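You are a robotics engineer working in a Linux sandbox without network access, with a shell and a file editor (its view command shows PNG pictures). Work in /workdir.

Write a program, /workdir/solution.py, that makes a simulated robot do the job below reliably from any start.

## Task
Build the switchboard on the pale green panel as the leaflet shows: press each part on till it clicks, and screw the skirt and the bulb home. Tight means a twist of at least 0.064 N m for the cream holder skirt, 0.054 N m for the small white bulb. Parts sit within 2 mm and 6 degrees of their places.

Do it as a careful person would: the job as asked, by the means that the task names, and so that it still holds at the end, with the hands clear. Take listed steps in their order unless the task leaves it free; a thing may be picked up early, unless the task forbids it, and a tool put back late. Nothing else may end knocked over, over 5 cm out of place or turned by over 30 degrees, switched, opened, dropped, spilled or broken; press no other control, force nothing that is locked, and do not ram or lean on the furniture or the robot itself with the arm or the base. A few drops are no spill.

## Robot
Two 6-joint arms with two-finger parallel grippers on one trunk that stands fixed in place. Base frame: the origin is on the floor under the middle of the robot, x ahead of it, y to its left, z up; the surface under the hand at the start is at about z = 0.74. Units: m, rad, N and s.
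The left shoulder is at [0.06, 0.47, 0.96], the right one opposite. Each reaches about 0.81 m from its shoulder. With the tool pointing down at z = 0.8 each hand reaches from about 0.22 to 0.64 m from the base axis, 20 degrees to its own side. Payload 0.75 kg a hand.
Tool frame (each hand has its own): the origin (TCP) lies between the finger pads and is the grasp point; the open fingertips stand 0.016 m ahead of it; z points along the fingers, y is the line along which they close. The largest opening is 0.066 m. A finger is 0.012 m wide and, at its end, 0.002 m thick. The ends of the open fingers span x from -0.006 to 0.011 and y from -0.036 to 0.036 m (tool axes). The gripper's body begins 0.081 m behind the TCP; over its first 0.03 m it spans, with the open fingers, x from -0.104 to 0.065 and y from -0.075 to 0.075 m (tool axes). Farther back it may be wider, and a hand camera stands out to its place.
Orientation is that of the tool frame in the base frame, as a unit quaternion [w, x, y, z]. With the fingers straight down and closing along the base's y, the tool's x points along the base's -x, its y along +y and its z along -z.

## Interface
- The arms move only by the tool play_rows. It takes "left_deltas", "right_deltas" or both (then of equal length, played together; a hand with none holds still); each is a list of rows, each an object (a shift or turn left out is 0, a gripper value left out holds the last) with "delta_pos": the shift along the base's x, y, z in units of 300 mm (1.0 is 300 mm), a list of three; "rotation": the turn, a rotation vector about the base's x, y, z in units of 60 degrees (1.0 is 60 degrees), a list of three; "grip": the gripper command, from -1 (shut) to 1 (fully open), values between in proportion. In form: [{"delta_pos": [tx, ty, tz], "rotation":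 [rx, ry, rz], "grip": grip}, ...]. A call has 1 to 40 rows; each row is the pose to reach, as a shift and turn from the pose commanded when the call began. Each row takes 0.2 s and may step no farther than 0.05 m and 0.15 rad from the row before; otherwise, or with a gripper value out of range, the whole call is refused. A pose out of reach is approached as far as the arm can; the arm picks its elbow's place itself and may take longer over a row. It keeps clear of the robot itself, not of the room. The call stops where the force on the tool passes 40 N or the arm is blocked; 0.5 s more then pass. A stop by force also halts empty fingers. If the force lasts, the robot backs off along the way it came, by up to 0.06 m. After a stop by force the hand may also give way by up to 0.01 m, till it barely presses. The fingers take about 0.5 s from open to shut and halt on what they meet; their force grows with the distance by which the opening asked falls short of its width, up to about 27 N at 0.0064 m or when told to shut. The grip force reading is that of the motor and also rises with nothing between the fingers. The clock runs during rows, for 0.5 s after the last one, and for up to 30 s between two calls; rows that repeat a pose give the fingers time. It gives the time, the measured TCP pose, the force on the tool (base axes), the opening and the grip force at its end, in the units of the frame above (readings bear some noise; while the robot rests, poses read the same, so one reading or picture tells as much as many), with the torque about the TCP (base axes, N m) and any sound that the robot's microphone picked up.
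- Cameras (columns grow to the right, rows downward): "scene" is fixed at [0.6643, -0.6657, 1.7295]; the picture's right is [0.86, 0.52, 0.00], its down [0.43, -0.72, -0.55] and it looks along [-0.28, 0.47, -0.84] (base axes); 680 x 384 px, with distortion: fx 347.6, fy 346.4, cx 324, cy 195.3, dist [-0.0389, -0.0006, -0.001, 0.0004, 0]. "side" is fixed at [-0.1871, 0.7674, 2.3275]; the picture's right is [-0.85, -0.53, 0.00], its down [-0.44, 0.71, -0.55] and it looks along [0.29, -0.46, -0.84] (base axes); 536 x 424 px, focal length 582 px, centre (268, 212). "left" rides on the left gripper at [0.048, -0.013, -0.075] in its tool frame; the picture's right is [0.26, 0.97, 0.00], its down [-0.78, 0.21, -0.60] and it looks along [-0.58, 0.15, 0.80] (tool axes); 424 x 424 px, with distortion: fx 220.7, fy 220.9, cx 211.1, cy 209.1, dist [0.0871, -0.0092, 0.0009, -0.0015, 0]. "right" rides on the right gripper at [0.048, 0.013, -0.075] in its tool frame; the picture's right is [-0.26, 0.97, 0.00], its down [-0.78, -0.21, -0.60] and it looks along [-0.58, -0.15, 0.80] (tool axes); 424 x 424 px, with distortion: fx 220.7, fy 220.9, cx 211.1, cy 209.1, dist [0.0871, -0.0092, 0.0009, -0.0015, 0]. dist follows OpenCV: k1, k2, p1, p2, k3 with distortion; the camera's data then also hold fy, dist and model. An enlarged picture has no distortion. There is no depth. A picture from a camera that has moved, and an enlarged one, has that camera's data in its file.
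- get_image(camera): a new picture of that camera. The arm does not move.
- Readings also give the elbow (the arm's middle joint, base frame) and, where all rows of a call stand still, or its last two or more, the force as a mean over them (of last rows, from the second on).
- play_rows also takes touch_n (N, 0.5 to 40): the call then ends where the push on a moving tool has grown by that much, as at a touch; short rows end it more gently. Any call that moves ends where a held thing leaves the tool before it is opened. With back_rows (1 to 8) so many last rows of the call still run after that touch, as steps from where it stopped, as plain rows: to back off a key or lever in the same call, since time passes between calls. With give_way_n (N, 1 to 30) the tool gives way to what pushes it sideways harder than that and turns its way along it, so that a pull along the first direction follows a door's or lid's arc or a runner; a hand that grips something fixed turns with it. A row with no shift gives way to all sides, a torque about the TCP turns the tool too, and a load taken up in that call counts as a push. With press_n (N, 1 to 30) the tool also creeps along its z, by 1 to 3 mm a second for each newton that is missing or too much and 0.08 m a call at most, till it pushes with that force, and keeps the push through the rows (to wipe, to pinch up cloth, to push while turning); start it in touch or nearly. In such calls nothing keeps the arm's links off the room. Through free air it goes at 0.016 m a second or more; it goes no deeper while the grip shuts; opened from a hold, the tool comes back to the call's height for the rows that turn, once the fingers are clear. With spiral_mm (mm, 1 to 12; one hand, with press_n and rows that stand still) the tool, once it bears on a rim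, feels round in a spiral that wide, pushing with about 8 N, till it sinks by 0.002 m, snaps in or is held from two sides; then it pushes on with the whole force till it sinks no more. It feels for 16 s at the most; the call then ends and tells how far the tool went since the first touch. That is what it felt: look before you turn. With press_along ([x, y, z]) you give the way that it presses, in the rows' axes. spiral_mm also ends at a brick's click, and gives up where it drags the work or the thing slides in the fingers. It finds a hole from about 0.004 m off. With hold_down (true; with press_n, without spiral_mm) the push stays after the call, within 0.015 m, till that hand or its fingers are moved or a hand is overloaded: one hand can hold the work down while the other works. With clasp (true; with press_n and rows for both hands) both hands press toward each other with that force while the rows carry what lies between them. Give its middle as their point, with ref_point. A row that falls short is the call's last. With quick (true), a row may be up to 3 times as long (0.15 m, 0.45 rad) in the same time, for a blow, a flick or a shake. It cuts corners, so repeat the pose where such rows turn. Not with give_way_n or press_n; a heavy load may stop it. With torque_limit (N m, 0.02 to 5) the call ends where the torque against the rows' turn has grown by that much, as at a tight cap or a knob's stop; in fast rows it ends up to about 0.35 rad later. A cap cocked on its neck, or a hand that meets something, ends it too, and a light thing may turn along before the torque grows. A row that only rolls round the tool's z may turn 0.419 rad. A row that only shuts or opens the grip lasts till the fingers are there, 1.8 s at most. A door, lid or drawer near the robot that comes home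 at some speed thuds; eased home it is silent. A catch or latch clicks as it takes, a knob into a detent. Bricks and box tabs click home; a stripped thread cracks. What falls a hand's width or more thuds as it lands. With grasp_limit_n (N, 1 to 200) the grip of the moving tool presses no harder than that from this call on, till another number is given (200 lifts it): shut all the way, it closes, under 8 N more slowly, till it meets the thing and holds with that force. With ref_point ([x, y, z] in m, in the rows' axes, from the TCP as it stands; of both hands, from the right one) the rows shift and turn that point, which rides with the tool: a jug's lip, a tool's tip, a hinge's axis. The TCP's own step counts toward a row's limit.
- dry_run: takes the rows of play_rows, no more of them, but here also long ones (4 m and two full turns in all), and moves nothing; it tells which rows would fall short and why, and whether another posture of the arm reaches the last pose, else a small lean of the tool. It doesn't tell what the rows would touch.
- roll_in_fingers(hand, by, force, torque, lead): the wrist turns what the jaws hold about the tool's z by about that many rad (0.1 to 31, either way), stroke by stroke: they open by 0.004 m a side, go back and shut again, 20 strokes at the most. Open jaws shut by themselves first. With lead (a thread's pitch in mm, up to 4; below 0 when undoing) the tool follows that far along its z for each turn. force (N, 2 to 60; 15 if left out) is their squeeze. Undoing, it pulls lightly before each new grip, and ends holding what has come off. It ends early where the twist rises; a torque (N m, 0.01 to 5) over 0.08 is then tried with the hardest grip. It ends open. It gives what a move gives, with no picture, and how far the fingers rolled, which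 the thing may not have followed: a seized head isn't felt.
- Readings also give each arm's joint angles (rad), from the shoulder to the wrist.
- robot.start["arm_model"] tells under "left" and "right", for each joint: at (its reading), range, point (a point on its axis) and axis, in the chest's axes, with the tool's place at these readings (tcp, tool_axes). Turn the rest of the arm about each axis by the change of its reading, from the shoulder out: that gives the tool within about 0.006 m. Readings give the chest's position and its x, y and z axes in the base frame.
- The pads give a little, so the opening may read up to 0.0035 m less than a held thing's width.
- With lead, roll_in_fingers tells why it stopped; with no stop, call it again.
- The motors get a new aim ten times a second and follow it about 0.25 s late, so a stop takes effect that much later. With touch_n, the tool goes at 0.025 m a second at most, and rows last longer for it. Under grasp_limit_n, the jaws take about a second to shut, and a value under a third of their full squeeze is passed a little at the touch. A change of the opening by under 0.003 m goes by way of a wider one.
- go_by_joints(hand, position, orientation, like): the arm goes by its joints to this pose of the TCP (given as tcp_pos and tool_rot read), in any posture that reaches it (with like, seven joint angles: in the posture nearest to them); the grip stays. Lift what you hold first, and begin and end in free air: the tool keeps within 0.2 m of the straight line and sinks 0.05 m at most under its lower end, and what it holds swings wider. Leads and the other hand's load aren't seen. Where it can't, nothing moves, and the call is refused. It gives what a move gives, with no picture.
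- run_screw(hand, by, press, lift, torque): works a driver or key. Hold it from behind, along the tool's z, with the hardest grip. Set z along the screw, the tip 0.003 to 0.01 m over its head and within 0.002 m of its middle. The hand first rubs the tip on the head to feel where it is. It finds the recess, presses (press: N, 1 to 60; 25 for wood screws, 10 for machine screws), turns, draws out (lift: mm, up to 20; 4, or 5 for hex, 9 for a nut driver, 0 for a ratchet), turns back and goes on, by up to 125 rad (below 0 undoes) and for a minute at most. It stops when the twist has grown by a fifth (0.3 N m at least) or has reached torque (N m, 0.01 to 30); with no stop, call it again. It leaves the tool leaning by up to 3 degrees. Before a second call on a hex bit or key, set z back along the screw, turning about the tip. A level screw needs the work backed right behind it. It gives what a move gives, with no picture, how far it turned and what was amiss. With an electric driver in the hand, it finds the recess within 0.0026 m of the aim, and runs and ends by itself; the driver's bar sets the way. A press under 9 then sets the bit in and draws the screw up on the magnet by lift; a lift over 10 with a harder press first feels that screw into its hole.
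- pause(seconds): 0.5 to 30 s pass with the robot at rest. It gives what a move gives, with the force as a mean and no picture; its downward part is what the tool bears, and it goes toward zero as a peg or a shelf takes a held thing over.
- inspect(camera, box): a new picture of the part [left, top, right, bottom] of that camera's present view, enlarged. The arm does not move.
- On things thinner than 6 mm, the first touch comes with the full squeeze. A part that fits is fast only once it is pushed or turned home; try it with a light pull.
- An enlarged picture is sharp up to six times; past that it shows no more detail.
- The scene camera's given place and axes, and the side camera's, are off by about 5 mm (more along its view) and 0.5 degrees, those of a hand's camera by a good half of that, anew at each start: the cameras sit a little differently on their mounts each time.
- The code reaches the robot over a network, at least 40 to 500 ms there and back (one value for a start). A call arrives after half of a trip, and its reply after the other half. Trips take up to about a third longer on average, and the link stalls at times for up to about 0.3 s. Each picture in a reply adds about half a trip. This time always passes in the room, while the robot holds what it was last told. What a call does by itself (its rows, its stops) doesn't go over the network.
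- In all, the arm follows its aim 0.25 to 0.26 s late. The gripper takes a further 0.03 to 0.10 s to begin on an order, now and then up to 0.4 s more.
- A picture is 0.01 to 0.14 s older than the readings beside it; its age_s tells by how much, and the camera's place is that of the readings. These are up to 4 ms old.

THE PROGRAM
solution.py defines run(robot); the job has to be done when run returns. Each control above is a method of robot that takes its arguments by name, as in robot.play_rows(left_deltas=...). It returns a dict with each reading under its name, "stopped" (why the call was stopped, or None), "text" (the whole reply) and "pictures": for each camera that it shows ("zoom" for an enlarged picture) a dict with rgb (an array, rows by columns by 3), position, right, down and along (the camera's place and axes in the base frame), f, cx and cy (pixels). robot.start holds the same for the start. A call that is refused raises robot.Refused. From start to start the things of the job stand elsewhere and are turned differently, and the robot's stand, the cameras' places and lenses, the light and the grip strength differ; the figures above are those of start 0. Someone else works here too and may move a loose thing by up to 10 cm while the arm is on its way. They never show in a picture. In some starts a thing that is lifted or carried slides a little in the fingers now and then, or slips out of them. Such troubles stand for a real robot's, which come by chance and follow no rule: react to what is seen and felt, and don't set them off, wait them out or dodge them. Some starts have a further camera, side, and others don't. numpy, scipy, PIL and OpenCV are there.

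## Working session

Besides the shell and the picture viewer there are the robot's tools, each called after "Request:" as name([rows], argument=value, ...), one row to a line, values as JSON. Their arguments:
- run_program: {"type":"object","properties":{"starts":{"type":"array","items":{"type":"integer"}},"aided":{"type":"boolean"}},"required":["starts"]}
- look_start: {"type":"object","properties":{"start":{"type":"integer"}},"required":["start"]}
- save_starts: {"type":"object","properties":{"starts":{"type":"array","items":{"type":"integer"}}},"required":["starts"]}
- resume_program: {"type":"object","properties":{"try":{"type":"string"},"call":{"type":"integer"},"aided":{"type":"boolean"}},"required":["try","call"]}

Start 0 reads:
time: 0.0
left_tcp_pos: [0.3313, 0.1252, 1.04]
left_tool_rot: [-0.003, 0.001, 1.0, 0.004]
left_ft_force: [0.0, -0.1, 1.1]
left_wrist_torque: [0.05, 0.04, 0.01]
left_width: 0.0658
left_finger_force: 0.1
left_joint angles: [0.904, 0.284, 0.0, 1.258, 0.0, 1.611, 0.902]
left_elbow: [0.1465, 0.3556, 1.2306]
right_tcp_pos: [0.3154, -0.1621, 1.0422]
right_tool_rot: [-0.003, -0.001, 1.0, -0.004]
right_ft_force: [-0.5, 0.7, -0.2]
right_wrist_torque: [0.02, -0.02, 0.0]
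right_width: 0.0659
right_finger_force: 0.1
right_joint angles: [0.878, 0.147, 0.0, 1.445, 0.0, 1.562, 0.876]
right_elbow: [0.1245, -0.3912, 1.2458]
chest position: [0.0001, 0.0, 0.96]
chest axes: [[1.0, 0.0, 0.0], [0.0, 1.0, 0.0], [0.0, 0.0, 1.0]]
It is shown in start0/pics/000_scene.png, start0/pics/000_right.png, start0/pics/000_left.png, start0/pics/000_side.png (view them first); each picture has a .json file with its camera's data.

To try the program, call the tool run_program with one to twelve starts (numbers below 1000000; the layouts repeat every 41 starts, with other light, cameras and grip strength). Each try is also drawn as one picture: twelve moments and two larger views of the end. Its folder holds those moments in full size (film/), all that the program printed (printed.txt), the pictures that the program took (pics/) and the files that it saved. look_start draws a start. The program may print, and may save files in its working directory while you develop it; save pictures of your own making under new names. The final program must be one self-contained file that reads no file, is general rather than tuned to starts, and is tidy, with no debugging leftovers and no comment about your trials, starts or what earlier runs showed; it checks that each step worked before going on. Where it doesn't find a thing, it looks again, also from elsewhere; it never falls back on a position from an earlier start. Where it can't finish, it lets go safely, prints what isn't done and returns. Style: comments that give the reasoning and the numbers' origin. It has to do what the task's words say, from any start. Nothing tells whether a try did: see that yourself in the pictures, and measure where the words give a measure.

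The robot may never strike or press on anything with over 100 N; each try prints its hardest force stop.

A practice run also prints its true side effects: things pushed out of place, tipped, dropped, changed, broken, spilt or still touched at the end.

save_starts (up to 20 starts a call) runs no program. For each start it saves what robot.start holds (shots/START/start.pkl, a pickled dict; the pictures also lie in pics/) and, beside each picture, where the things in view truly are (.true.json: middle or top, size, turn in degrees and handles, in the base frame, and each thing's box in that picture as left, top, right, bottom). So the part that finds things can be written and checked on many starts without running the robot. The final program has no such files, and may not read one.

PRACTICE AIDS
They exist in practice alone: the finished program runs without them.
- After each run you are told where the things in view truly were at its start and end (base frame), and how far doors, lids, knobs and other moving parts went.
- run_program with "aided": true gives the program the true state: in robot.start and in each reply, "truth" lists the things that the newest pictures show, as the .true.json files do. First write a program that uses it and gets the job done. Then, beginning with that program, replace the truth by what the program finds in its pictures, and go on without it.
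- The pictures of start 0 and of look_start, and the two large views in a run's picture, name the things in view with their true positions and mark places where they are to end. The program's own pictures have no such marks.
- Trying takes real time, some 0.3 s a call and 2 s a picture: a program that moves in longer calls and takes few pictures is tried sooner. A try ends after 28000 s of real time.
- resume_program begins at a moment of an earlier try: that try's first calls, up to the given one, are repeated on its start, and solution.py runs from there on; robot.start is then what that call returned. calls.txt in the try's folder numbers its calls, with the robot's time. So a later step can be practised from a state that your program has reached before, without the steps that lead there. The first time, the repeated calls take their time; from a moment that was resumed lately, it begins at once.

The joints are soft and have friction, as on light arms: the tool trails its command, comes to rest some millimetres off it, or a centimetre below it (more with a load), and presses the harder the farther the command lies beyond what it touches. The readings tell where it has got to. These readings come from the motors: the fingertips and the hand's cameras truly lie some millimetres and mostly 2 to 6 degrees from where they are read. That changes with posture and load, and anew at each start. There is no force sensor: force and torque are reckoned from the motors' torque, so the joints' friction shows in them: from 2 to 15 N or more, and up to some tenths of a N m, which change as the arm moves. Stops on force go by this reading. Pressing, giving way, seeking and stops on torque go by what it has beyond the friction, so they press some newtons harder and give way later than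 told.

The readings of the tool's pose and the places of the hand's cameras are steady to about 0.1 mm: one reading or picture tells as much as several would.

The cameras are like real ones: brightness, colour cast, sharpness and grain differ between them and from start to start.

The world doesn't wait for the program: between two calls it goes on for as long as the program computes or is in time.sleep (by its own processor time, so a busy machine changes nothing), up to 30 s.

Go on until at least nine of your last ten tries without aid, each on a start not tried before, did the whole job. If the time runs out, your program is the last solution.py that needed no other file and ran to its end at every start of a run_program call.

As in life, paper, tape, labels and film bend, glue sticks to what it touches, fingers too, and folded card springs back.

```bash
cd /workdir; ls -laR . | head -50; cat start0/pics/*.json; python3 --version; nproc; free -g
```

```text
.:
total 16
drwxr-xr-x  4 agent agent 4096 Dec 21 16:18 .
drwxr-xr-x 22 root  root  4096 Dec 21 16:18 ..
drwxr-xr-x  2 agent agent 4096 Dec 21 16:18 pics
drwxr-xr-x  3 agent agent 4096 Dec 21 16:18 start0

./pics:
total 8
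drwxr-xr-x 2 agent agent 4096 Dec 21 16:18 .
drwxr-xr-x 4 agent agent 4096 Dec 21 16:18 ..

./start0:
total 12
drwxr-xr-x 3 agent agent 4096 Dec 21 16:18 .
drwxr-xr-x 4 agent agent 4096 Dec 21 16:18 ..
drwxr-xr-x 2 agent agent 4096 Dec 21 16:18 pics

./start0/pics:
total 1252
drwxr-xr-x 2 agent agent   4096 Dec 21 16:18 .
drwxr-xr-x 3 agent agent   4096 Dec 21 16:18 ..
-rw-r--r-- 1 agent agent    275 Jan  1  1970 000_left.json
-rw-r--r-- 1 agent agent 252279 Jan  1  1970 000_left.png
-rw-r--r-- 1 agent agent    276 Jan  1  1970 000_right.json
-rw-r--r-- 1 agent agent 261106 Jan  1  1970 000_right.png
-rw-r--r-- 1 agent agent    277 Jan  1  1970 000_scene.json
-rw-r--r-- 1 agent agent 405963 Jan  1  1970 000_scene.png
-rw-r--r-- 1 agent agent    199 Jan  1  1970 000_side.json
-rw-r--r-- 1 agent agent 330141 Jan  1  1970 000_side.png
{"position": [0.2846, 0.1122, 1.1143], "right": [-0.256, 0.9667, 0.0101], "down": [0.7806, 0.2005, 0.592], "along": [0.5702, 0.1595, -0.8059], "f": 220.7, "cx": 211.1, "cy": 209.1, "fy": 220.9, "dist": [0.0871, -0.0092, 0.0009, -0.0015, 0], "model": "radial", "age_s": 0.035}{"position": [0.2688, -0.148, 1.1165], "right": [0.2538, 0.9671, -0.012], "down": [0.7813, -0.1976, 0.592], "along": [0.5702, -0.1596, -0.8059], "f": 220.7, "cx": 211.1, "cy": 209.1, "fy": 220.9, "dist": [0.0871, -0.0092, 0.0009, -0.0015, 0], "model": "radial", "age_s": 0.02}{"position": [0.6643, -0.6657, 1.7295], "right": [0.8561, 0.5169, 0.0], "down": [0.4334, -0.7177, -0.5451], "along": [-0.2817, 0.4666, -0.8384], "f": 347.6, "cx": 324.0, "cy": 195.3, "fy": 346.4, "dist": [-0.0389, -0.0006, -0.001, 0.0004, 0], "model": "radial", "age_s": 0.019}{"position": [-0.1871, 0.7674, 2.3275], "right": [-0.849, -0.5283, 0.0], "down": [-0.4421, 0.7105, -0.5474], "along": [0.2892, -0.4648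, -0.8369], "f": 582.5, "cx": 268.0, "cy": 212.0, "age_s": 0.026}Python 3.13.15
2
               total        used        free      shared  buff/cache   available
Mem:               3           0           3           0           0           3
Swap:              0           0           0
```

View /workdir/start0/pics/000_scene.png

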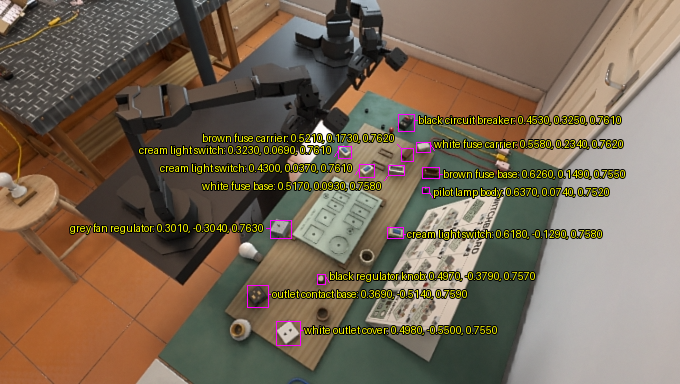

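View /workdir/start0/pics/000_right.png

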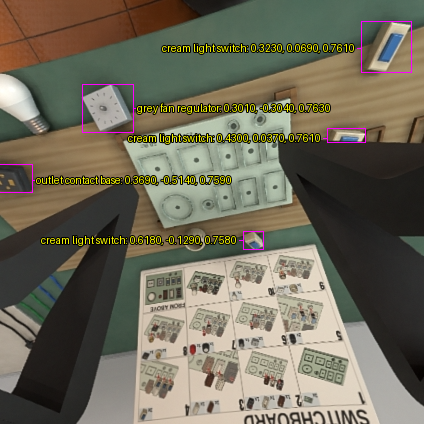

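View /workdir/start0/pics/000_left.png

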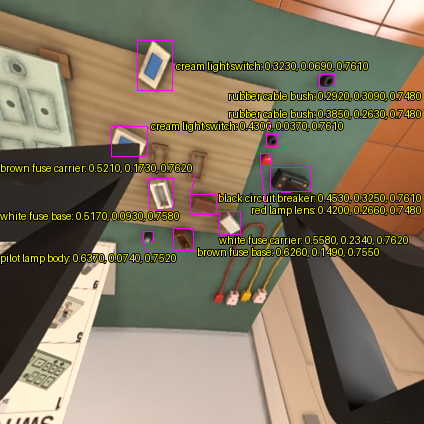

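View /workdir/start0/pics/000_side.png

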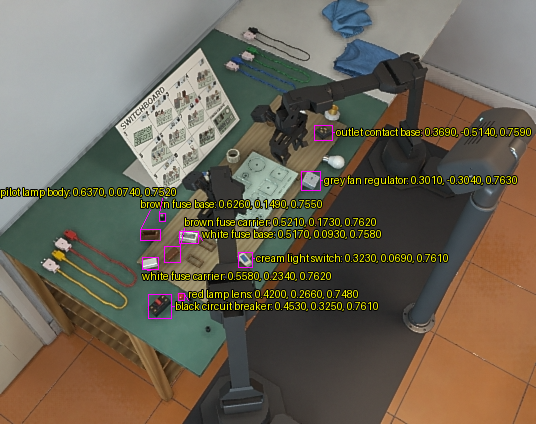

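Request:
save_starts(starts=[0,1,2,3,4,5,6,7,8,9,10,11,12,13,14,15,16,17,18,19])

```text
shots/0: start.pkl, pics/000_scene.true.json, pics/000_right.true.json, pics/000_left.true.json, pics/000_side.true.json
shots/1: start.pkl, pics/000_scene.true.json, pics/000_right.true.json, pics/000_left.true.json, pics/000_side.true.json
shots/2: start.pkl, pics/000_scene.true.json, pics/000_right.true.json, pics/000_left.true.json, pics/000_side.true.json
shots/3: start.pkl, pics/000_scene.true.json, pics/000_right.true.json, pics/000_left.true.json, pics/000_side.true.json
shots/4: start.pkl, pics/000_scene.true.json, pics/000_right.true.json, pics/000_left.true.json, pics/000_side.true.json
shots/5: start.pkl, pics/000_scene.true.json, pics/000_right.true.json, pics/000_left.true.json, pics/000_side.true.json
shots/6: start.pkl, pics/000_scene.true.json, pics/000_right.true.json, pics/000_left.true.json, pics/000_side.true.json
shots/7: start.pkl, pics/000_scene.true.json, pics/000_right.true.json, pics/000_left.true.json, pics/000_side.true.json
shots/8: start.pkl, pics/000_scene.true.json, pics/000_right.true.json, pics/000_left.true.json, pics/000_side.true.json
shots/9: start.pkl, pics/000_scene.true.json, pics/000_right.true.json, pics/000_left.true.json, pics/000_side.true.json
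shots/10: start.pkl, pics/000_scene.true.json, pics/000_right.true.json, pics/000_left.true.json, pics/000_side.true.json
shots/11: start.pkl, pics/000_scene.true.json, pics/000_right.true.json, pics/000_left.true.json, pics/000_side.true.json
shots/12: start.pkl, pics/000_scene.true.json, pics/000_right.true.json, pics/000_left.true.json, pics/000_side.true.json
shots/13: start.pkl, pics/000_scene.true.json, pics/000_right.true.json, pics/000_left.true.json, pics/000_side.true.json
shots/14: start.pkl, pics/000_scene.true.json, pics/000_right.true.json, pics/000_left.true.json, pics/000_side.true.json
shots/15: start.pkl, pics/000_scene.true.json, pics/000_right.true.json, pics/000_left.true.json, pics/000_side.true.json
shots/16: start.pkl, pics/000_scene.true.json, pics/000_right.true.json, pics/000_left.true.json, pics/000_side.true.json
shots/17: start.pkl, pics/000_scene.true.json, pics/000_right.true.json, pics/000_left.true.json, pics/000_side.true.json
shots/18: start.pkl, pics/000_scene.true.json, pics/000_right.true.json, pics/000_left.true.json, pics/000_side.true.json
shots/19: start.pkl, pics/000_scene.true.json, pics/000_right.true.json, pics/000_left.true.json, pics/000_side.true.json
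```

```bash
cd /workdir; ls -R shots/0; for c in scene right left side; do echo == $c; cat shots/0/pics/000_$c.true.json; echo; done; python3 -c "
import pickle
s=pickle.load(open('shots/0/start.pkl','rb'))
for k,v in s.items():
    if k=='pictures':
        for c,p in v.items(): print(c,{a:(b if a!='rgb' else b.shape) for a,b in p.items()})
    else: print(k,v)
"; pip list 2>/dev/null
```

```text
shots/0:
pics
start.pkl

shots/0/pics:
000_left.json
000_left.png
000_left.true.json
000_right.json
000_right.png
000_right.true.json
000_scene.json
000_scene.png
000_scene.true.json
000_side.json
000_side.png
000_side.true.json
== scene
{"time_s": 0.0, "things": [{"name": "black circuit breaker", "centre": [0.453, 0.325, 0.761], "size": [0.032, 0.06, 0.043], "yaw": 171.0, "tilt": 0, "foot_top_z": [0.74, 0.783], "box": [398, 114, 414, 131]}, {"name": "white fuse base", "centre": [0.517, 0.093, 0.758], "size": [0.027, 0.054, 0.019], "yaw": 111.0, "tilt": 0, "foot_top_z": [0.749, 0.768], "box": [388, 165, 404, 175]}, {"name": "white fuse carrier", "centre": [0.558, 0.234, 0.762], "size": [0.023, 0.044, 0.026], "yaw": 137.0, "tilt": 0, "foot_top_z": [0.749, 0.775], "box": [416, 142, 430, 152]}, {"name": "brown fuse base", "centre": [0.626, 0.149, 0.755], "size": [0.027, 0.054, 0.019], "yaw": 118.0, "tilt": 11, "foot_top_z": [0.74, 0.77], "box": [422, 167, 439, 178]}, {"name": "brown fuse carrier", "centre": [0.521, 0.173, 0.762], "size": [0.023, 0.044, 0.026], "yaw": 170.0, "tilt": 0, "foot_top_z": [0.749, 0.775], "box": [401, 148, 413, 161]}, {"name": "cream light switch", "centre": [0.618, -0.129, 0.758], "size": [0.024, 0.044, 0.024], "yaw": 110.0, "tilt": 16, "foot_top_z": [0.739, 0.776], "box": [387, 227, 403, 238]}, {"name": "cream light switch", "centre": [0.323, 0.069, 0.761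], "size": [0.024, 0.044, 0.024], "yaw": -112.0, "tilt": 0, "foot_top_z": [0.749, 0.773], "box": [338, 146, 351, 158]}, {"name": "cream light switch", "centre": [0.43, 0.037, 0.761], "size": [0.024, 0.044, 0.024], "yaw": 161.0, "tilt": 0, "foot_top_z": [0.749, 0.773], "box": [359, 164, 374, 177]}, {"name": "rubber cable bush", "centre": [0.292, 0.309, 0.748], "size": [0.013, 0.013, 0.017], "yaw": 177.0, "tilt": 0, "foot_top_z": [0.74, 0.757]}, {"name": "rubber cable bush", "centre": [0.385, 0.263, 0.748], "size": [0.013, 0.013, 0.017], "yaw": 73.0, "tilt": 0, "foot_top_z": [0.74, 0.757]}, {"name": "pilot lamp body", "centre": [0.637, 0.074, 0.752], "size": [0.018, 0.018, 0.025], "yaw": -161.0, "tilt": 0, "foot_top_z": [0.74, 0.765], "box": [422, 187, 429, 193]}, {"name": "red lamp lens", "centre": [0.42, 0.266, 0.748], "size": [0.018, 0.018, 0.017], "yaw": -18.0, "tilt": 0, "foot_top_z": [0.74, 0.757]}, {"name": "grey fan regulator", "centre": [0.301, -0.304, 0.763], "size": [0.046, 0.046, 0.034], "yaw": -82.0, "tilt": 15, "foot_top_z": [0.74, 0.786], "box": [270, 220, 291, 238]}, {"name": "black regulator knob", "centre": [0.497, -0.379, 0.757], "size": [0.025, 0.026, 0.016], "yaw": -52.0, "tilt": 0, "foot_top_z": [0.749, 0.765], "box": [317, 274, 325, 284]}, {"name": "outlet contact base", "centre": [0.369, -0.514, 0.759], "size": [0.044, 0.044, 0.02], "yaw": -109.0, "tilt": 0, "foot_top_z": [0.749, 0.769], "box": [247, 285, 268, 307]}, {"name": "white outlet cover", "centre": [0.498, -0.55, 0.755], "size": [0.044, 0.044, 0.012], "yaw": -111.0, "tilt": 0, "foot_top_z": [0.749, 0.761], "box": [276, 321, 300, 345]}]}
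== right
{"time_s": 0.0, "things": [{"name": "black circuit breaker", "centre": [0.453, 0.325, 0.761], "size": [0.032, 0.06, 0.043], "yaw": 171.0, "tilt": 0, "foot_top_z": [0.74, 0.783]}, {"name": "white fuse base", "centre": [0.517, 0.093, 0.758], "size": [0.027, 0.054, 0.019], "yaw": 111.0, "tilt": 0, "foot_top_z": [0.749, 0.768]}, {"name": "white fuse carrier", "centre": [0.558, 0.234, 0.762], "size": [0.023, 0.044, 0.026], "yaw": 137.0, "tilt": 0, "foot_top_z": [0.749, 0.775]}, {"name": "brown fuse base", "centre": [0.626, 0.149, 0.755], "size": [0.027, 0.054, 0.019], "yaw": 118.0, "tilt": 11, "foot_top_z": [0.74, 0.77]}, {"name": "brown fuse carrier", "centre": [0.521, 0.173, 0.762], "size": [0.023, 0.044, 0.026], "yaw": 170.0, "tilt": 0, "foot_top_z": [0.749, 0.775]}, {"name": "cream light switch", "centre": [0.618, -0.129, 0.758], "size": [0.024, 0.044, 0.024], "yaw": 110.0, "tilt": 16, "foot_top_z": [0.739, 0.776], "box": [243, 231, 263, 249]}, {"name": "cream light switch", "centre": [0.323, 0.069, 0.761], "size": [0.024, 0.044, 0.024], "yaw": -112.0, "tilt": 0, "foot_top_z": [0.749, 0.773], "box": [361, 21, 411, 72]}, {"name": "cream light switch", "centre": [0.43, 0.037, 0.761], "size": [0.024, 0.044, 0.024], "yaw": 161.0, "tilt": 0, "foot_top_z": [0.749, 0.773], "box": [327, 128, 365, 142]}, {"name": "rubber cable bush", "centre": [0.292, 0.309, 0.748], "size": [0.013, 0.013, 0.017], "yaw": 177.0, "tilt": 0, "foot_top_z": [0.74, 0.757]}, {"name": "rubber cable bush", "centre": [0.385, 0.263, 0.748], "size": [0.013, 0.013, 0.017], "yaw": 73.0, "tilt": 0, "foot_top_z": [0.74, 0.757]}, {"name": "pilot lamp body", "centre": [0.637, 0.074, 0.752], "size": [0.018, 0.018, 0.025], "yaw": -161.0, "tilt": 0, "foot_top_z": [0.74, 0.765]}, {"name": "red lamp lens", "centre":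 [0.42, 0.266, 0.748], "size": [0.018, 0.018, 0.017], "yaw": -18.0, "tilt": 0, "foot_top_z": [0.74, 0.757]}, {"name": "grey fan regulator", "centre": [0.301, -0.304, 0.763], "size": [0.046, 0.046, 0.034], "yaw": -82.0, "tilt": 15, "foot_top_z": [0.74, 0.786], "box": [82, 84, 133, 132]}, {"name": "black regulator knob", "centre": [0.497, -0.379, 0.757], "size": [0.025, 0.026, 0.016], "yaw": -52.0, "tilt": 0, "foot_top_z": [0.749, 0.765]}, {"name": "outlet contact base", "centre": [0.369, -0.514, 0.759], "size": [0.044, 0.044, 0.02], "yaw": -109.0, "tilt": 0, "foot_top_z": [0.749, 0.769], "box": [-6, 164, 32, 192]}, {"name": "white outlet cover", "centre": [0.498, -0.55, 0.755], "size": [0.044, 0.044, 0.012], "yaw": -111.0, "tilt": 0, "foot_top_z": [0.749, 0.761]}]}
== left
{"time_s": 0.0, "things": [{"name": "black circuit breaker", "centre": [0.453, 0.325, 0.761], "size": [0.032, 0.06, 0.043], "yaw": 171.0, "tilt": 0, "foot_top_z": [0.74, 0.783], "box": [270, 167, 311, 191]}, {"name": "white fuse base", "centre": [0.517, 0.093, 0.758], "size": [0.027, 0.054, 0.019], "yaw": 111.0, "tilt": 0, "foot_top_z": [0.749, 0.768], "box": [149, 178, 173, 209]}, {"name": "white fuse carrier", "centre": [0.558, 0.234, 0.762], "size": [0.023, 0.044, 0.026], "yaw": 137.0, "tilt": 0, "foot_top_z": [0.749, 0.775], "box": [219, 211, 240, 234]}, {"name": "brown fuse base", "centre": [0.626, 0.149, 0.755], "size": [0.027, 0.054, 0.019], "yaw": 118.0, "tilt": 11, "foot_top_z": [0.74, 0.77], "box": [173, 228, 193, 250]}, {"name": "brown fuse carrier", "centre": [0.521, 0.173, 0.762], "size": [0.023, 0.044, 0.026], "yaw": 170.0, "tilt": 0, "foot_top_z": [0.749, 0.775], "box": [190, 194, 216, 214]}, {"name": "cream light switch", "centre": [0.618, -0.129, 0.758], "size": [0.024, 0.044, 0.024], "yaw":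 110.0, "tilt": 16, "foot_top_z": [0.739, 0.776]}, {"name": "cream light switch", "centre": [0.323, 0.069, 0.761], "size": [0.024, 0.044, 0.024], "yaw": -112.0, "tilt": 0, "foot_top_z": [0.749, 0.773], "box": [137, 40, 172, 90]}, {"name": "cream light switch", "centre": [0.43, 0.037, 0.761], "size": [0.024, 0.044, 0.024], "yaw": 161.0, "tilt": 0, "foot_top_z": [0.749, 0.773], "box": [111, 126, 147, 156]}, {"name": "rubber cable bush", "centre": [0.292, 0.309, 0.748], "size": [0.013, 0.013, 0.017], "yaw": 177.0, "tilt": 0, "foot_top_z": [0.74, 0.757], "box": [319, 74, 334, 87]}, {"name": "rubber cable bush", "centre": [0.385, 0.263, 0.748], "size": [0.013, 0.013, 0.017], "yaw": 73.0, "tilt": 0, "foot_top_z": [0.74, 0.757], "box": [266, 134, 277, 146]}, {"name": "pilot lamp body", "centre": [0.637, 0.074, 0.752], "size": [0.018, 0.018, 0.025], "yaw": -161.0, "tilt": 0, "foot_top_z": [0.74, 0.765], "box": [143, 231, 153, 243]}, {"name": "red lamp lens", "centre": [0.42, 0.266, 0.748], "size": [0.018, 0.018, 0.017], "yaw": -18.0, "tilt": 0, "foot_top_z": [0.74, 0.757], "box": [260, 153, 271, 165]}, {"name": "grey fan regulator", "centre": [0.301, -0.304, 0.763], "size": [0.046, 0.046, 0.034], "yaw": -82.0, "tilt": 15, "foot_top_z": [0.74, 0.786]}, {"name": "black regulator knob", "centre": [0.497, -0.379, 0.757], "size": [0.025, 0.026, 0.016], "yaw": -52.0, "tilt": 0, "foot_top_z": [0.749, 0.765]}, {"name": "outlet contact base", "centre": [0.369, -0.514, 0.759], "size": [0.044, 0.044, 0.02], "yaw": -109.0, "tilt": 0, "foot_top_z": [0.749, 0.769]}, {"name": "white outlet cover", "centre": [0.498, -0.55, 0.755], "size": [0.044, 0.044, 0.012], "yaw": -111.0, "tilt": 0, "foot_top_z": [0.749, 0.761]}]}
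== side
{"time_s": 0.0, "things": [{"name": "black circuit breaker", "centre": [0.453, 0.325, 0.761], "size": [0.032, 0.06, 0.043], "yaw": 171.0, "tilt": 0, "foot_top_z": [0.74, 0.783], "box": [148, 294, 171, 318]}, {"name": "white fuse base", "centre": [0.517, 0.093, 0.758], "size": [0.027, 0.054, 0.019], "yaw": 111.0, "tilt": 0, "foot_top_z": [0.749, 0.768], "box": [179, 231, 198, 243]}, {"name": "white fuse carrier", "centre": [0.558, 0.234, 0.762], "size": [0.023, 0.044, 0.026], "yaw": 137.0, "tilt": 0, "foot_top_z": [0.749, 0.775], "box": [142, 257, 158, 269]}, {"name": "brown fuse base", "centre": [0.626, 0.149, 0.755], "size": [0.027, 0.054, 0.019], "yaw": 118.0, "tilt": 11, "foot_top_z": [0.74, 0.77], "box": [140, 229, 160, 240]}, {"name": "brown fuse carrier", "centre": [0.521, 0.173, 0.762], "size": [0.023, 0.044, 0.026], "yaw": 170.0, "tilt": 0, "foot_top_z": [0.749, 0.775], "box": [164, 246, 180, 262]}, {"name": "cream light switch", "centre": [0.618, -0.129, 0.758], "size": [0.024, 0.044, 0.024], "yaw": 110.0, "tilt": 16, "foot_top_z": [0.739, 0.776]}, {"name": "cream light switch", "centre": [0.323, 0.069, 0.761], "size": [0.024, 0.044, 0.024], "yaw": -112.0, "tilt": 0, "foot_top_z": [0.749, 0.773], "box": [238, 252, 252, 267]}, {"name": "cream light switch", "centre": [0.43, 0.037, 0.761], "size": [0.024, 0.044, 0.024], "yaw": 161.0, "tilt": 0, "foot_top_z": [0.749, 0.773]}, {"name": "rubber cable bush", "centre": [0.292, 0.309, 0.748], "size": [0.013, 0.013, 0.017], "yaw": 177.0, "tilt": 0, "foot_top_z": [0.74, 0.757]}, {"name": "rubber cable bush", "centre": [0.385, 0.263, 0.748], "size": [0.013, 0.013, 0.017], "yaw": 73.0, "tilt": 0, "foot_top_z": [0.74, 0.757]}, {"name": "pilot lamp body", "centre": [0.637, 0.074, 0.752], "size": [0.018, 0.018, 0.025],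 "yaw": -161.0, "tilt": 0, "foot_top_z": [0.74, 0.765], "box": [159, 213, 165, 221]}, {"name": "red lamp lens", "centre": [0.42, 0.266, 0.748], "size": [0.018, 0.018, 0.017], "yaw": -18.0, "tilt": 0, "foot_top_z": [0.74, 0.757], "box": [178, 293, 184, 300]}, {"name": "grey fan regulator", "centre": [0.301, -0.304, 0.763], "size": [0.046, 0.046, 0.034], "yaw": -82.0, "tilt": 15, "foot_top_z": [0.74, 0.786], "box": [301, 171, 320, 190]}, {"name": "black regulator knob", "centre": [0.497, -0.379, 0.757], "size": [0.025, 0.026, 0.016], "yaw": -52.0, "tilt": 0, "foot_top_z": [0.749, 0.765]}, {"name": "outlet contact base", "centre": [0.369, -0.514, 0.759], "size": [0.044, 0.044, 0.02], "yaw": -109.0, "tilt": 0, "foot_top_z": [0.749, 0.769], "box": [314, 125, 332, 140]}, {"name": "white outlet cover", "centre": [0.498, -0.55, 0.755], "size": [0.044, 0.044, 0.012], "yaw": -111.0, "tilt": 0, "foot_top_z": [0.749, 0.761]}]}
stopped None
text time: 0.0
left_tcp_pos: [0.3313, 0.1252, 1.04]
left_tool_rot: [-0.003, 0.001, 1.0, 0.004]
left_ft_force: [0.0, -0.1, 1.1]
left_wrist_torque: [0.05, 0.04, 0.01]
left_width: 0.0658
left_finger_force: 0.1
left_joint angles: [0.904, 0.284, 0.0, 1.258, 0.0, 1.611, 0.902]
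left_elbow: [0.1465, 0.3556, 1.2306]
right_tcp_pos: [0.3154, -0.1621, 1.0422]
right_tool_rot: [-0.003, -0.001, 1.0, -0.004]
right_ft_force: [-0.5, 0.7, -0.2]
right_wrist_torque: [0.02, -0.02, 0.0]
right_width: 0.0659
right_finger_force: 0.1
right_joint angles: [0.878, 0.147, 0.0, 1.445, 0.0, 1.562, 0.876]
right_elbow: [0.1245, -0.3912, 1.2458]
chest position: [0.0001, 0.0, 0.96]
chest axes: [[1.0, 0.0, 0.0], [0.0, 1.0, 0.0], [0.0, 0.0, 1.0]]
time 0.0
left_tcp_pos [0.3313, 0.1252, 1.04]
left_tool_rot [-0.003, 0.001, 1.0, 0.004]
left_ft_force [0.0, -0.1, 1.1]
left_wrist_torque [0.05, 0.04, 0.01]
left_width 0.0658
left_finger_force 0.1
left_joint angles [0.904, 0.284, 0.0, 1.258, 0.0, 1.611, 0.902]
left_elbow [0.1465, 0.3556, 1.2306]
right_tcp_pos [0.3154, -0.1621, 1.0422]
right_tool_rot [-0.003, -0.001, 1.0, -0.004]
right_ft_force [-0.5, 0.7, -0.2]
right_wrist_torque [0.02, -0.02, 0.0]
right_width 0.0659
right_finger_force 0.1
right_joint angles [0.878, 0.147, 0.0, 1.445, 0.0, 1.562, 0.876]
right_elbow [0.1245, -0.3912, 1.2458]
chest position [0.0001, 0.0, 0.96]
chest axes [[1.0, 0.0, 0.0], [0.0, 1.0, 0.0], [0.0, 0.0, 1.0]]
scene {'position': array([ 0.6643, -0.6657,  1.7295]), 'right': array([0.8561, 0.5169, 0.    ]), 'down': array([ 0.4334, -0.7177, -0.5451]), 'along': array([-0.2817,  0.4666, -0.8384]), 'f': 347.6, 'cx': 324.0, 'cy': 195.3, 'fy': 346.4, 'dist': array([-0.0389, -0.0006, -0.001 ,  0.0004,  0.    ]), 'model': 'radial', 'age_s': 0.019, 'rgb': (384, 680, 3)}
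right {'position': array([ 0.2688, -0.148 ,  1.1165]), 'right': array([ 0.2538,  0.9671, -0.012 ]), 'down': array([ 0.7813, -0.1976,  0.592 ]), 'along': array([ 0.5702, -0.1596, -0.8059]), 'f': 220.7, 'cx': 211.1, 'cy': 209.1, 'fy': 220.9, 'dist': array([ 0.0871, -0.0092,  0.0009, -0.0015,  0.    ]), 'model': 'radial', 'age_s': 0.02, 'rgb': (424, 424, 3)}
left {'position': array([0.2846, 0.1122, 1.1143]), 'right': array([-0.256 ,  0.9667,  0.0101]), 'down': array([0.7806, 0.2005, 0.592 ]), 'along': array([ 0.5702,  0.1595, -0.8059]), 'f': 220.7, 'cx': 211.1, 'cy': 209.1, 'fy': 220.9, 'dist': array([ 0.0871, -0.0092,  0.0009, -0.0015,  0.    ]), 'model': 'radial', 'age_s': 0.035, 'rgb': (424, 424, 3)}
side {'position': array([-0.1871,  0.7674,  2.3275]), 'right': array([-0.849 , -0.5283,  0.    ]), 'down': array([-0.4421,  0.7105, -0.5474]), 'along': array([ 0.2892, -0.4648, -0.8369]), 'f': 582.5, 'cx': 268.0, 'cy': 212.0, 'age_s': 0.026, 'rgb': (424, 536, 3)}
arm_model {'left': {'at': [0.90391, 0.28397, 0.0, 1.25856, 0.0, 1.61111, 0.90181], 'range': [[-3.05433, 3.05433], [-1.81514, 1.22173], [0.0, 0.0], [0.03491, 3.10669], [-3.05433, 3.05433], [-1.8326, 2.19911], [-3.05433, 3.05433]], 'point': [[0.06, 0.47, -0.048], [0.06, 0.47, 0.0], [0.06, 0.47, 0.0], [0.1473, 0.359, 0.2713], [0.271, 0.202, 0.2769], [0.3328, 0.1234, 0.2798], [0.3321, 0.1244, 0.175]], 'axis': [[0.0, 0.0, -1.0], [0.7857, 0.6186, 0.0], [0.0, 0.0, 0.0], [0.7857, 0.6186, 0.0], [-0.6183, 0.7854, -0.0282], [0.7857, 0.6186, -0.0001], [0.0075, -0.0094, 0.9999]], 'slides': [False, False, False, False, False, False, False], 'tcp': [0.3314, 0.1253, 0.08], 'tool_axes': [[-1.0, 0.0013, 0.0067], [0.0013, 1.0, 0.0094], [-0.0067, 0.0094, -0.9999]]}, 'right': {'at': [0.8786, 0.14591, 0.0, 1.44583, 0.00017, 1.56172, 0.8765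], 'range': [[-3.05433, 3.05433], [-1.81514, 1.22173], [0.0, 0.0], [0.03491, 3.10669], [-3.05433, 3.05433], [-1.8326, 2.19911], [-3.05433, 3.05433]], 'point': [[0.06, -0.47, -0.048], [0.06, -0.47, 0.0], [0.06, -0.47, 0.0], [0.1254, -0.3911, 0.2882], [0.2531, -0.2371, 0.284], [0.3169, -0.1602, 0.2819], [0.3161, -0.1611, 0.1771]], 'axis': [[0.0, 0.0, 1.0], [-0.7698, 0.6383, 0.0], [0.0, 0.0, 0.0], [-0.7698, 0.6383, 0.0], [0.6381, 0.7696, -0.021], [-0.7698, 0.6383, 0.0002], [-0.0078, -0.009, -0.9999]], 'slides': [False, False, False, False, False, False, False], 'tcp': [0.3154, -0.162, 0.0821], 'tool_axes': [[-1.0, -0.0012, 0.007], [-0.0012, 1.0, -0.009], [-0.007, -0.009, -0.9999]]}}
```

Request:
save_starts(starts=[20,21,22,23,24,25,26,27,28,29,30,31,32,33,34,35,36,37,38,39])

```text
shots/20: start.pkl, pics/000_scene.true.json, pics/000_right.true.json, pics/000_left.true.json, pics/000_side.true.json
shots/21: start.pkl, pics/000_scene.true.json, pics/000_right.true.json, pics/000_left.true.json, pics/000_side.true.json
shots/22: start.pkl, pics/000_scene.true.json, pics/000_right.true.json, pics/000_left.true.json, pics/000_side.true.json
shots/23: start.pkl, pics/000_scene.true.json, pics/000_right.true.json, pics/000_left.true.json, pics/000_side.true.json
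shots/24: start.pkl, pics/000_scene.true.json, pics/000_right.true.json, pics/000_left.true.json, pics/000_side.true.json
shots/25: start.pkl, pics/000_scene.true.json, pics/000_right.true.json, pics/000_left.true.json, pics/000_side.true.json
shots/26: start.pkl, pics/000_scene.true.json, pics/000_right.true.json, pics/000_left.true.json, pics/000_side.true.json
shots/27: start.pkl, pics/000_scene.true.json, pics/000_right.true.json, pics/000_left.true.json, pics/000_side.true.json
shots/28: start.pkl, pics/000_scene.true.json, pics/000_right.true.json, pics/000_left.true.json, pics/000_side.true.json
shots/29: start.pkl, pics/000_scene.true.json, pics/000_right.true.json, pics/000_left.true.json, pics/000_side.true.json
shots/30: start.pkl, pics/000_scene.true.json, pics/000_right.true.json, pics/000_left.true.json, pics/000_side.true.json
shots/31: start.pkl, pics/000_scene.true.json, pics/000_right.true.json, pics/000_left.true.json, pics/000_side.true.json
shots/32: start.pkl, pics/000_scene.true.json, pics/000_right.true.json, pics/000_left.true.json, pics/000_side.true.json
shots/33: start.pkl, pics/000_scene.true.json, pics/000_right.true.json, pics/000_left.true.json, pics/000_side.true.json
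shots/34: start.pkl, pics/000_scene.true.json, pics/000_right.true.json, pics/000_left.true.json, pics/000_side.true.json
shots/35: start.pkl, pics/000_scene.true.json, pics/000_right.true.json, pics/000_left.true.json, pics/000_side.true.json
shots/36: start.pkl, pics/000_scene.true.json, pics/000_right.true.json, pics/000_left.true.json, pics/000_side.true.json
shots/37: start.pkl, pics/000_scene.true.json, pics/000_right.true.json, pics/000_left.true.json, pics/000_side.true.json
shots/38: start.pkl, pics/000_scene.true.json, pics/000_right.true.json, pics/000_left.true.json, pics/000_side.true.json
shots/39: start.pkl, pics/000_scene.true.json, pics/000_right.true.json, pics/000_left.true.json, pics/000_side.true.json
```

View /workdir/view/scenes0.png

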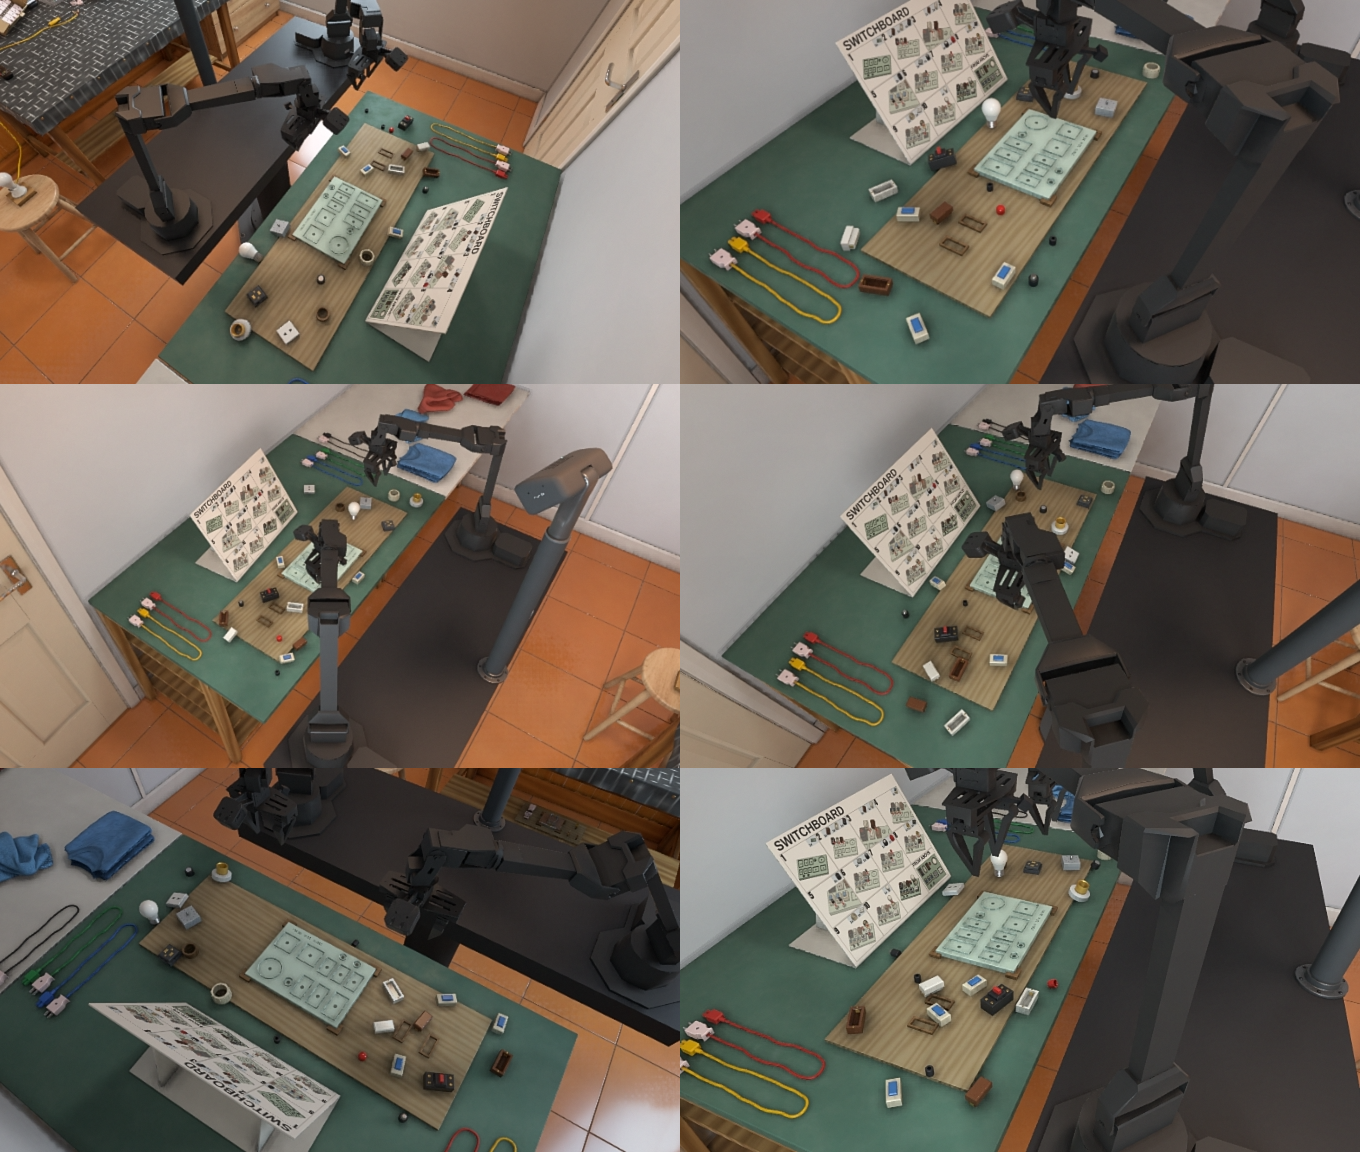

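```bash
cd /workdir; cat > solution.py <<'EOF'
import os, sys, time, numpy as np, cv2
def run(robot):
    print(os.getcwd(), os.listdir('.'), sys.version, os.path.exists('/workdir/shots'), os.cpu_count())
    print([m for m in dir(robot) if not m.startswith('_')])
    print(robot.start.keys())
    print(robot.start.get('truth'))
    for box in ([130,240,380,424],[130,250,260,340],[240,240,370,340],[130,330,260,424],[240,330,370,424],[110,100,310,240]):
        t=time.time()
        r=robot.inspect(camera='right', box=box)
        print(time.time()-t, r.keys(), r['text'])
        p=r['pictures']['zoom']
        print({a:(b if a!='rgb' else b.shape) for a,b in p.items()})
    r=robot.play_rows(left_deltas=[{"delta_pos":[0,0,0]}], right_deltas=[{"delta_pos":[0,0,0]}])
    print(r.keys(), r['text'], r['pictures'].keys())
    r=robot.get_image(camera='left')
    print(r.keys(), r['text'], r['pictures'].keys())
EOF
```

```text
(no output)
```

Request:
run_program(starts=[0], aided=true)

```text
start 0: the program ran to its end; ended at 3 s after 8 calls; force stops 0; side effects: none; picture: runs/003_start0/film.png
truly, at the start (base frame, m): black circuit breaker middle [0.453, 0.325, 0.761], turned 171.0 degrees; white fuse base middle [0.517, 0.093, 0.758], turned 111.0 degrees; white fuse carrier middle [0.558, 0.234, 0.762], turned 137.0 degrees; brown fuse base middle [0.626, 0.149, 0.755], turned 118.0 degrees; brown fuse carrier middle [0.521, 0.173, 0.762], turned 170.0 degrees; cream light switch middle [0.618, -0.129, 0.758], turned 110.0 degrees; cream light switch middle [0.323, 0.069, 0.761], turned -112.0 degrees; cream light switch middle [0.43, 0.037, 0.761], turned 161.0 degrees; rubber cable bush middle [0.292, 0.309, 0.748], turned 177.0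 degrees; rubber cable bush middle [0.385, 0.263, 0.748], turned 73.0 degrees; pilot lamp body middle [0.637, 0.074, 0.752], turned -161.0 degrees; red lamp lens middle [0.42, 0.266, 0.748], turned -18.0 degrees; grey fan regulator middle [0.301, -0.304, 0.763], turned -82.0 degrees; black regulator knob middle [0.497, -0.379, 0.757], turned -52.0 degrees; outlet contact base middle [0.369, -0.514, 0.759], turned -109.0 degrees; white outlet cover middle [0.498, -0.55, 0.755], turned -111.0 degrees
truly, at the end (base frame, m): black circuit breaker middle [0.453, 0.325, 0.761], turned 171.0 degrees; white fuse base middle [0.517, 0.093, 0.758], turned 111.0 degrees; white fuse carrier middle [0.558, 0.234, 0.762], turned 137.0 degrees; brown fuse base middle [0.626, 0.149, 0.755], turned 118.0 degrees; brown fuse carrier middle [0.521, 0.173, 0.762], turned 170.0 degrees; cream light switch middle [0.618, -0.129, 0.758], turned 110.0 degrees; cream light switch middle [0.323, 0.069, 0.761], turned -112.0 degrees; cream light switch middle [0.43, 0.037, 0.761], turned 161.0 degrees; rubber cable bush middle [0.292, 0.309, 0.748], turned 177.0 degrees; rubber cable bush middle [0.385, 0.263, 0.748], turned 73.0 degrees; pilot lamp body middle [0.637, 0.074, 0.752], turned -161.0 degrees; red lamp lens middle [0.42, 0.266, 0.748], turned -18.0 degrees; grey fan regulator middle [0.301, -0.304, 0.763], turned -82.0 degrees; black regulator knob middle [0.497, -0.379, 0.757], turned -52.0 degrees; outlet contact base middle [0.369, -0.514, 0.759], turned -109.0 degrees; white outlet cover middle [0.498, -0.55, 0.755], turned -111.0 degrees
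0.5699, -0.1597, -0.806 ]), 'f': 743.3, 'cx': 263.3, 'cy': -256.6, 'age_s': 0.03, 'rgb': (424, 424, 3)}
0.30825185775756836 dict_keys(['stopped', 'text', '3.44 times; it has an f, cx and cy of its own', 'truth', 'pictures']) 3.44 times; it has an f, cx and cy of its own
{'position': array([ 0.2688, -0.148 ,  1.1164]), 'right': array([ 0.2539,  0.9671, -0.0121]), 'down': array([ 0.7815, -0.1977,  0.5917]), 'along': array([ 0.5699, -0.1597, -0.8061]), 'f': 759.9, 'cx': -94.2, 'cy': -271.8, 'age_s': 0.035, 'rgb': (424, 424, 3)}
0.44306135177612305 dict_keys(['stopped', 'text', '2.16 times; it has an f, cx and cy of its own', 'truth', 'pictures']) 2.16 times; it has an f, cx and cy of its own
{'position': array([ 0.2688, -0.148 ,  1.1164]), 'right': array([ 0.254 ,  0.9671, -0.0121]), 'down': array([ 0.7815, -0.1977,  0.5917]), 'along': array([ 0.5699, -0.1597, -0.8061]), 'f': 476.5, 'cx': 213.7, 'cy': 294.1, 'age_s': 0.031, 'rgb': (424, 424, 3)}
dict_keys(['stopped', 'text', 'time', 'left_tcp_pos', 'left_tool_rot', 'left_ft_force', 'left_mean force', 'left_wrist_torque', 'left_width', 'left_finger_force', 'left_joint angles', 'left_elbow', 'right_tcp_pos', 'right_tool_rot', 'right_ft_force', 'right_mean force', 'right_wrist_torque', 'right_width', 'right_finger_force', 'right_joint angles', 'right_elbow', "left joints allow a turn about the tool's z of", "right joints allow a turn about the tool's z of", 'chest position', 'chest axes', 'truth', 'pictures']) time: 2.9
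left_tcp_pos: [0.3311, 0.1255, 1.0405]
left_tool_rot: [-0.004, 0.001, 1.0, 0.005]
left_ft_force: [-4.7, 7.1, -5.7]
left_mean force: [-5.35, 6.47, -4.95]
left_wrist_torque: [-0.16, -0.25, 0.01]
left_width: 0.0658
left_finger_force: 0.1
left_joint angles: [0.904, 0.284, 0.0, 1.257, 0.0, 1.614, 0.902]
left_elbow: [0.1465, 0.3556, 1.2306]
right_tcp_pos: [0.3154, -0.1622, 1.0421]
right_tool_rot: [-0.003, -0.001, 1.0, -0.004]
right_ft_force: [0.6, 2.0, 0.7]
right_mean force: [0.69, 1.63, 1.04]
right_wrist_torque: [-0.07, -0.01, 0.03]
right_width: 0.0659
right_finger_force: 0.0
right_joint angles: [0.878, 0.147, 0.0, 1.447, 0.0, 1.562, 0.876]
right_elbow: [0.1245, -0.3912, 1.2458]
left joints allow a turn about the tool's z of: [3.84, -2.094]
right joints allow a turn about the tool's z of: [2.094, -3.84]
chest position: [0.0001, 0.0, 0.96]
chest axes: [[1.0, 0.0, 0.0], [0.0, 1.0, 0.0], [0.0, 0.0, 1.0]] dict_keys([])
dict_keys(['stopped', 'text', 'taken', 'truth', 'pictures']) taken dict_keys(['left'])
```

```bash
cd /workdir; ls -R runs | head -60; head -c 2500 runs/003_start0/printed.txt; cat runs/003_start0/calls.txt
```

```text
runs:
003_start0

runs/003_start0:
calls.txt
film
film.png
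pics
printed.txt
solution.py

runs/003_start0/film:
00_0s.png
01_0s.png
02_0s.png
03_0s.png
04_0s.png
05_0s.png
06_3s.png
07_3s.png
08_3s.png
09_3s.png
10_3s.png
11_3s.png

runs/003_start0/pics:
000_left.json
000_left.png
000_right.json
000_right.png
000_scene.json
000_scene.png
000_side.json
000_side.png
001_zoom.json
001_zoom.png
002_zoom.json
002_zoom.png
003_zoom.json
003_zoom.png
004_zoom.json
004_zoom.png
005_zoom.json
005_zoom.png
006_zoom.json
006_zoom.png
008_left.json
008_left.png
/workdir/runs/003_start0 ['.link', 'solution.py', 'printed.txt', 'pics'] 3.13.15 (main, Aug  5 2026, 12:25:43) [GCC 15.3.0] True 2
['Refused', 'start']
dict_keys(['stopped', 'text', 'time', 'left_tcp_pos', 'left_tool_rot', 'left_ft_force', 'left_wrist_torque', 'left_width', 'left_finger_force', 'left_joint angles', 'left_elbow', 'right_tcp_pos', 'right_tool_rot', 'right_ft_force', 'right_wrist_torque', 'right_width', 'right_finger_force', 'right_joint angles', 'right_elbow', 'chest position', 'chest axes', 'truth', 'pictures', 'arm_model'])
[{'name': 'black circuit breaker', 'centre': [0.453, 0.325, 0.761], 'size': [0.032, 0.06, 0.043], 'yaw': 171.0, 'tilt': 0, 'foot_top_z': [0.74, 0.783]}, {'name': 'white fuse base', 'centre': [0.517, 0.093, 0.758], 'size': [0.027, 0.054, 0.019], 'yaw': 111.0, 'tilt': 0, 'foot_top_z': [0.749, 0.768]}, {'name': 'white fuse carrier', 'centre': [0.558, 0.234, 0.762], 'size': [0.023, 0.044, 0.026], 'yaw': 137.0, 'tilt': 0, 'foot_top_z': [0.749, 0.775]}, {'name': 'brown fuse base', 'centre': [0.626, 0.149, 0.755], 'size': [0.027, 0.054, 0.019], 'yaw': 118.0, 'tilt': 11, 'foot_top_z': [0.74, 0.77]}, {'name': 'brown fuse carrier', 'centre': [0.521, 0.173, 0.762], 'size': [0.023, 0.044, 0.026], 'yaw': 170.0, 'tilt': 0, 'foot_top_z': [0.749, 0.775]}, {'name':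 'cream light switch', 'centre': [0.618, -0.129, 0.758], 'size': [0.024, 0.044, 0.024], 'yaw': 110.0, 'tilt': 16, 'foot_top_z': [0.739, 0.776]}, {'name': 'cream light switch', 'centre': [0.323, 0.069, 0.761], 'size': [0.024, 0.044, 0.024], 'yaw': -112.0, 'tilt': 0, 'foot_top_z': [0.749, 0.773]}, {'name': 'cream light switch', 'centre': [0.43, 0.037, 0.761], 'size': [0.024, 0.044, 0.024], 'yaw': 161.0, 'tilt': 0, 'foot_top_z': [0.749, 0.773]}, {'name': 'rubber cable bush', 'centre': [0.292, 0.309, 0.748], 'size': [0.013, 0.013, 0.017], 'yaw': 177.0, 'tilt': 0, 'foot_top_z': [0.74, 0.757]}, {'name': 'rubber cable bush', 'centre': [0.385, 0.263, 0.748], 'size': [0.013, 0.013, 0.017], 'yaw': 73.0, 'tilt': 0, 'foot_top_z': [0.74, 0.757]}, {'name': 'pilot lamp body', 'centre': [0.637, 0.074, 0.752], 'size': [0.018, 0.018, 0.025], 'yaw': -161.0, 'tilt': 0, 'foot_top_z': [0.74, 0.765]}, {'name': 'red lamp lens', 'centre': [0.42, 0.266, 0.748], 'size': [0.018, 0.018, 0.017], 'yaw': -18.0, 'tilt': 0, 'foot_top_z': [0.74, 0.757]}, {'name': 'grey fan regulator', 'centre': [0.301, -0.304, 0.763], 'size': [0.046, 0.046, 0.034], 'yaw': -82.0, 'tilt': 15, 'foot_top_z': [0.74, 0.786]}, {'name'1 0.1 s inspect
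2 0.5 s inspect
3 0.8 s inspect
4 1.2 s inspect
5 1.5 s inspect
6 1.9 s inspect
7 2.9 s play_rows
8 3.1 s get_image
```

```bash
cd /workdir; python3 -c "
import cv2, numpy as np
ims=[cv2.imread(f'runs/003_start0/pics/00{i}_zoom.png') for i in range(1,7)]
print([i.shape for i in ims])
ims=[cv2.rotate(i,cv2.ROTATE_180) for i in ims]
cv2.imwrite('view/a.png',np.vstack([np.hstack([ims[4],ims[3],ims[0]]),np.hstack([ims[2],ims[1],ims[5]])]))
"
```

```text
[(424, 424, 3), (424, 424, 3), (424, 424, 3), (424, 424, 3), (424, 424, 3), (424, 424, 3)]
```

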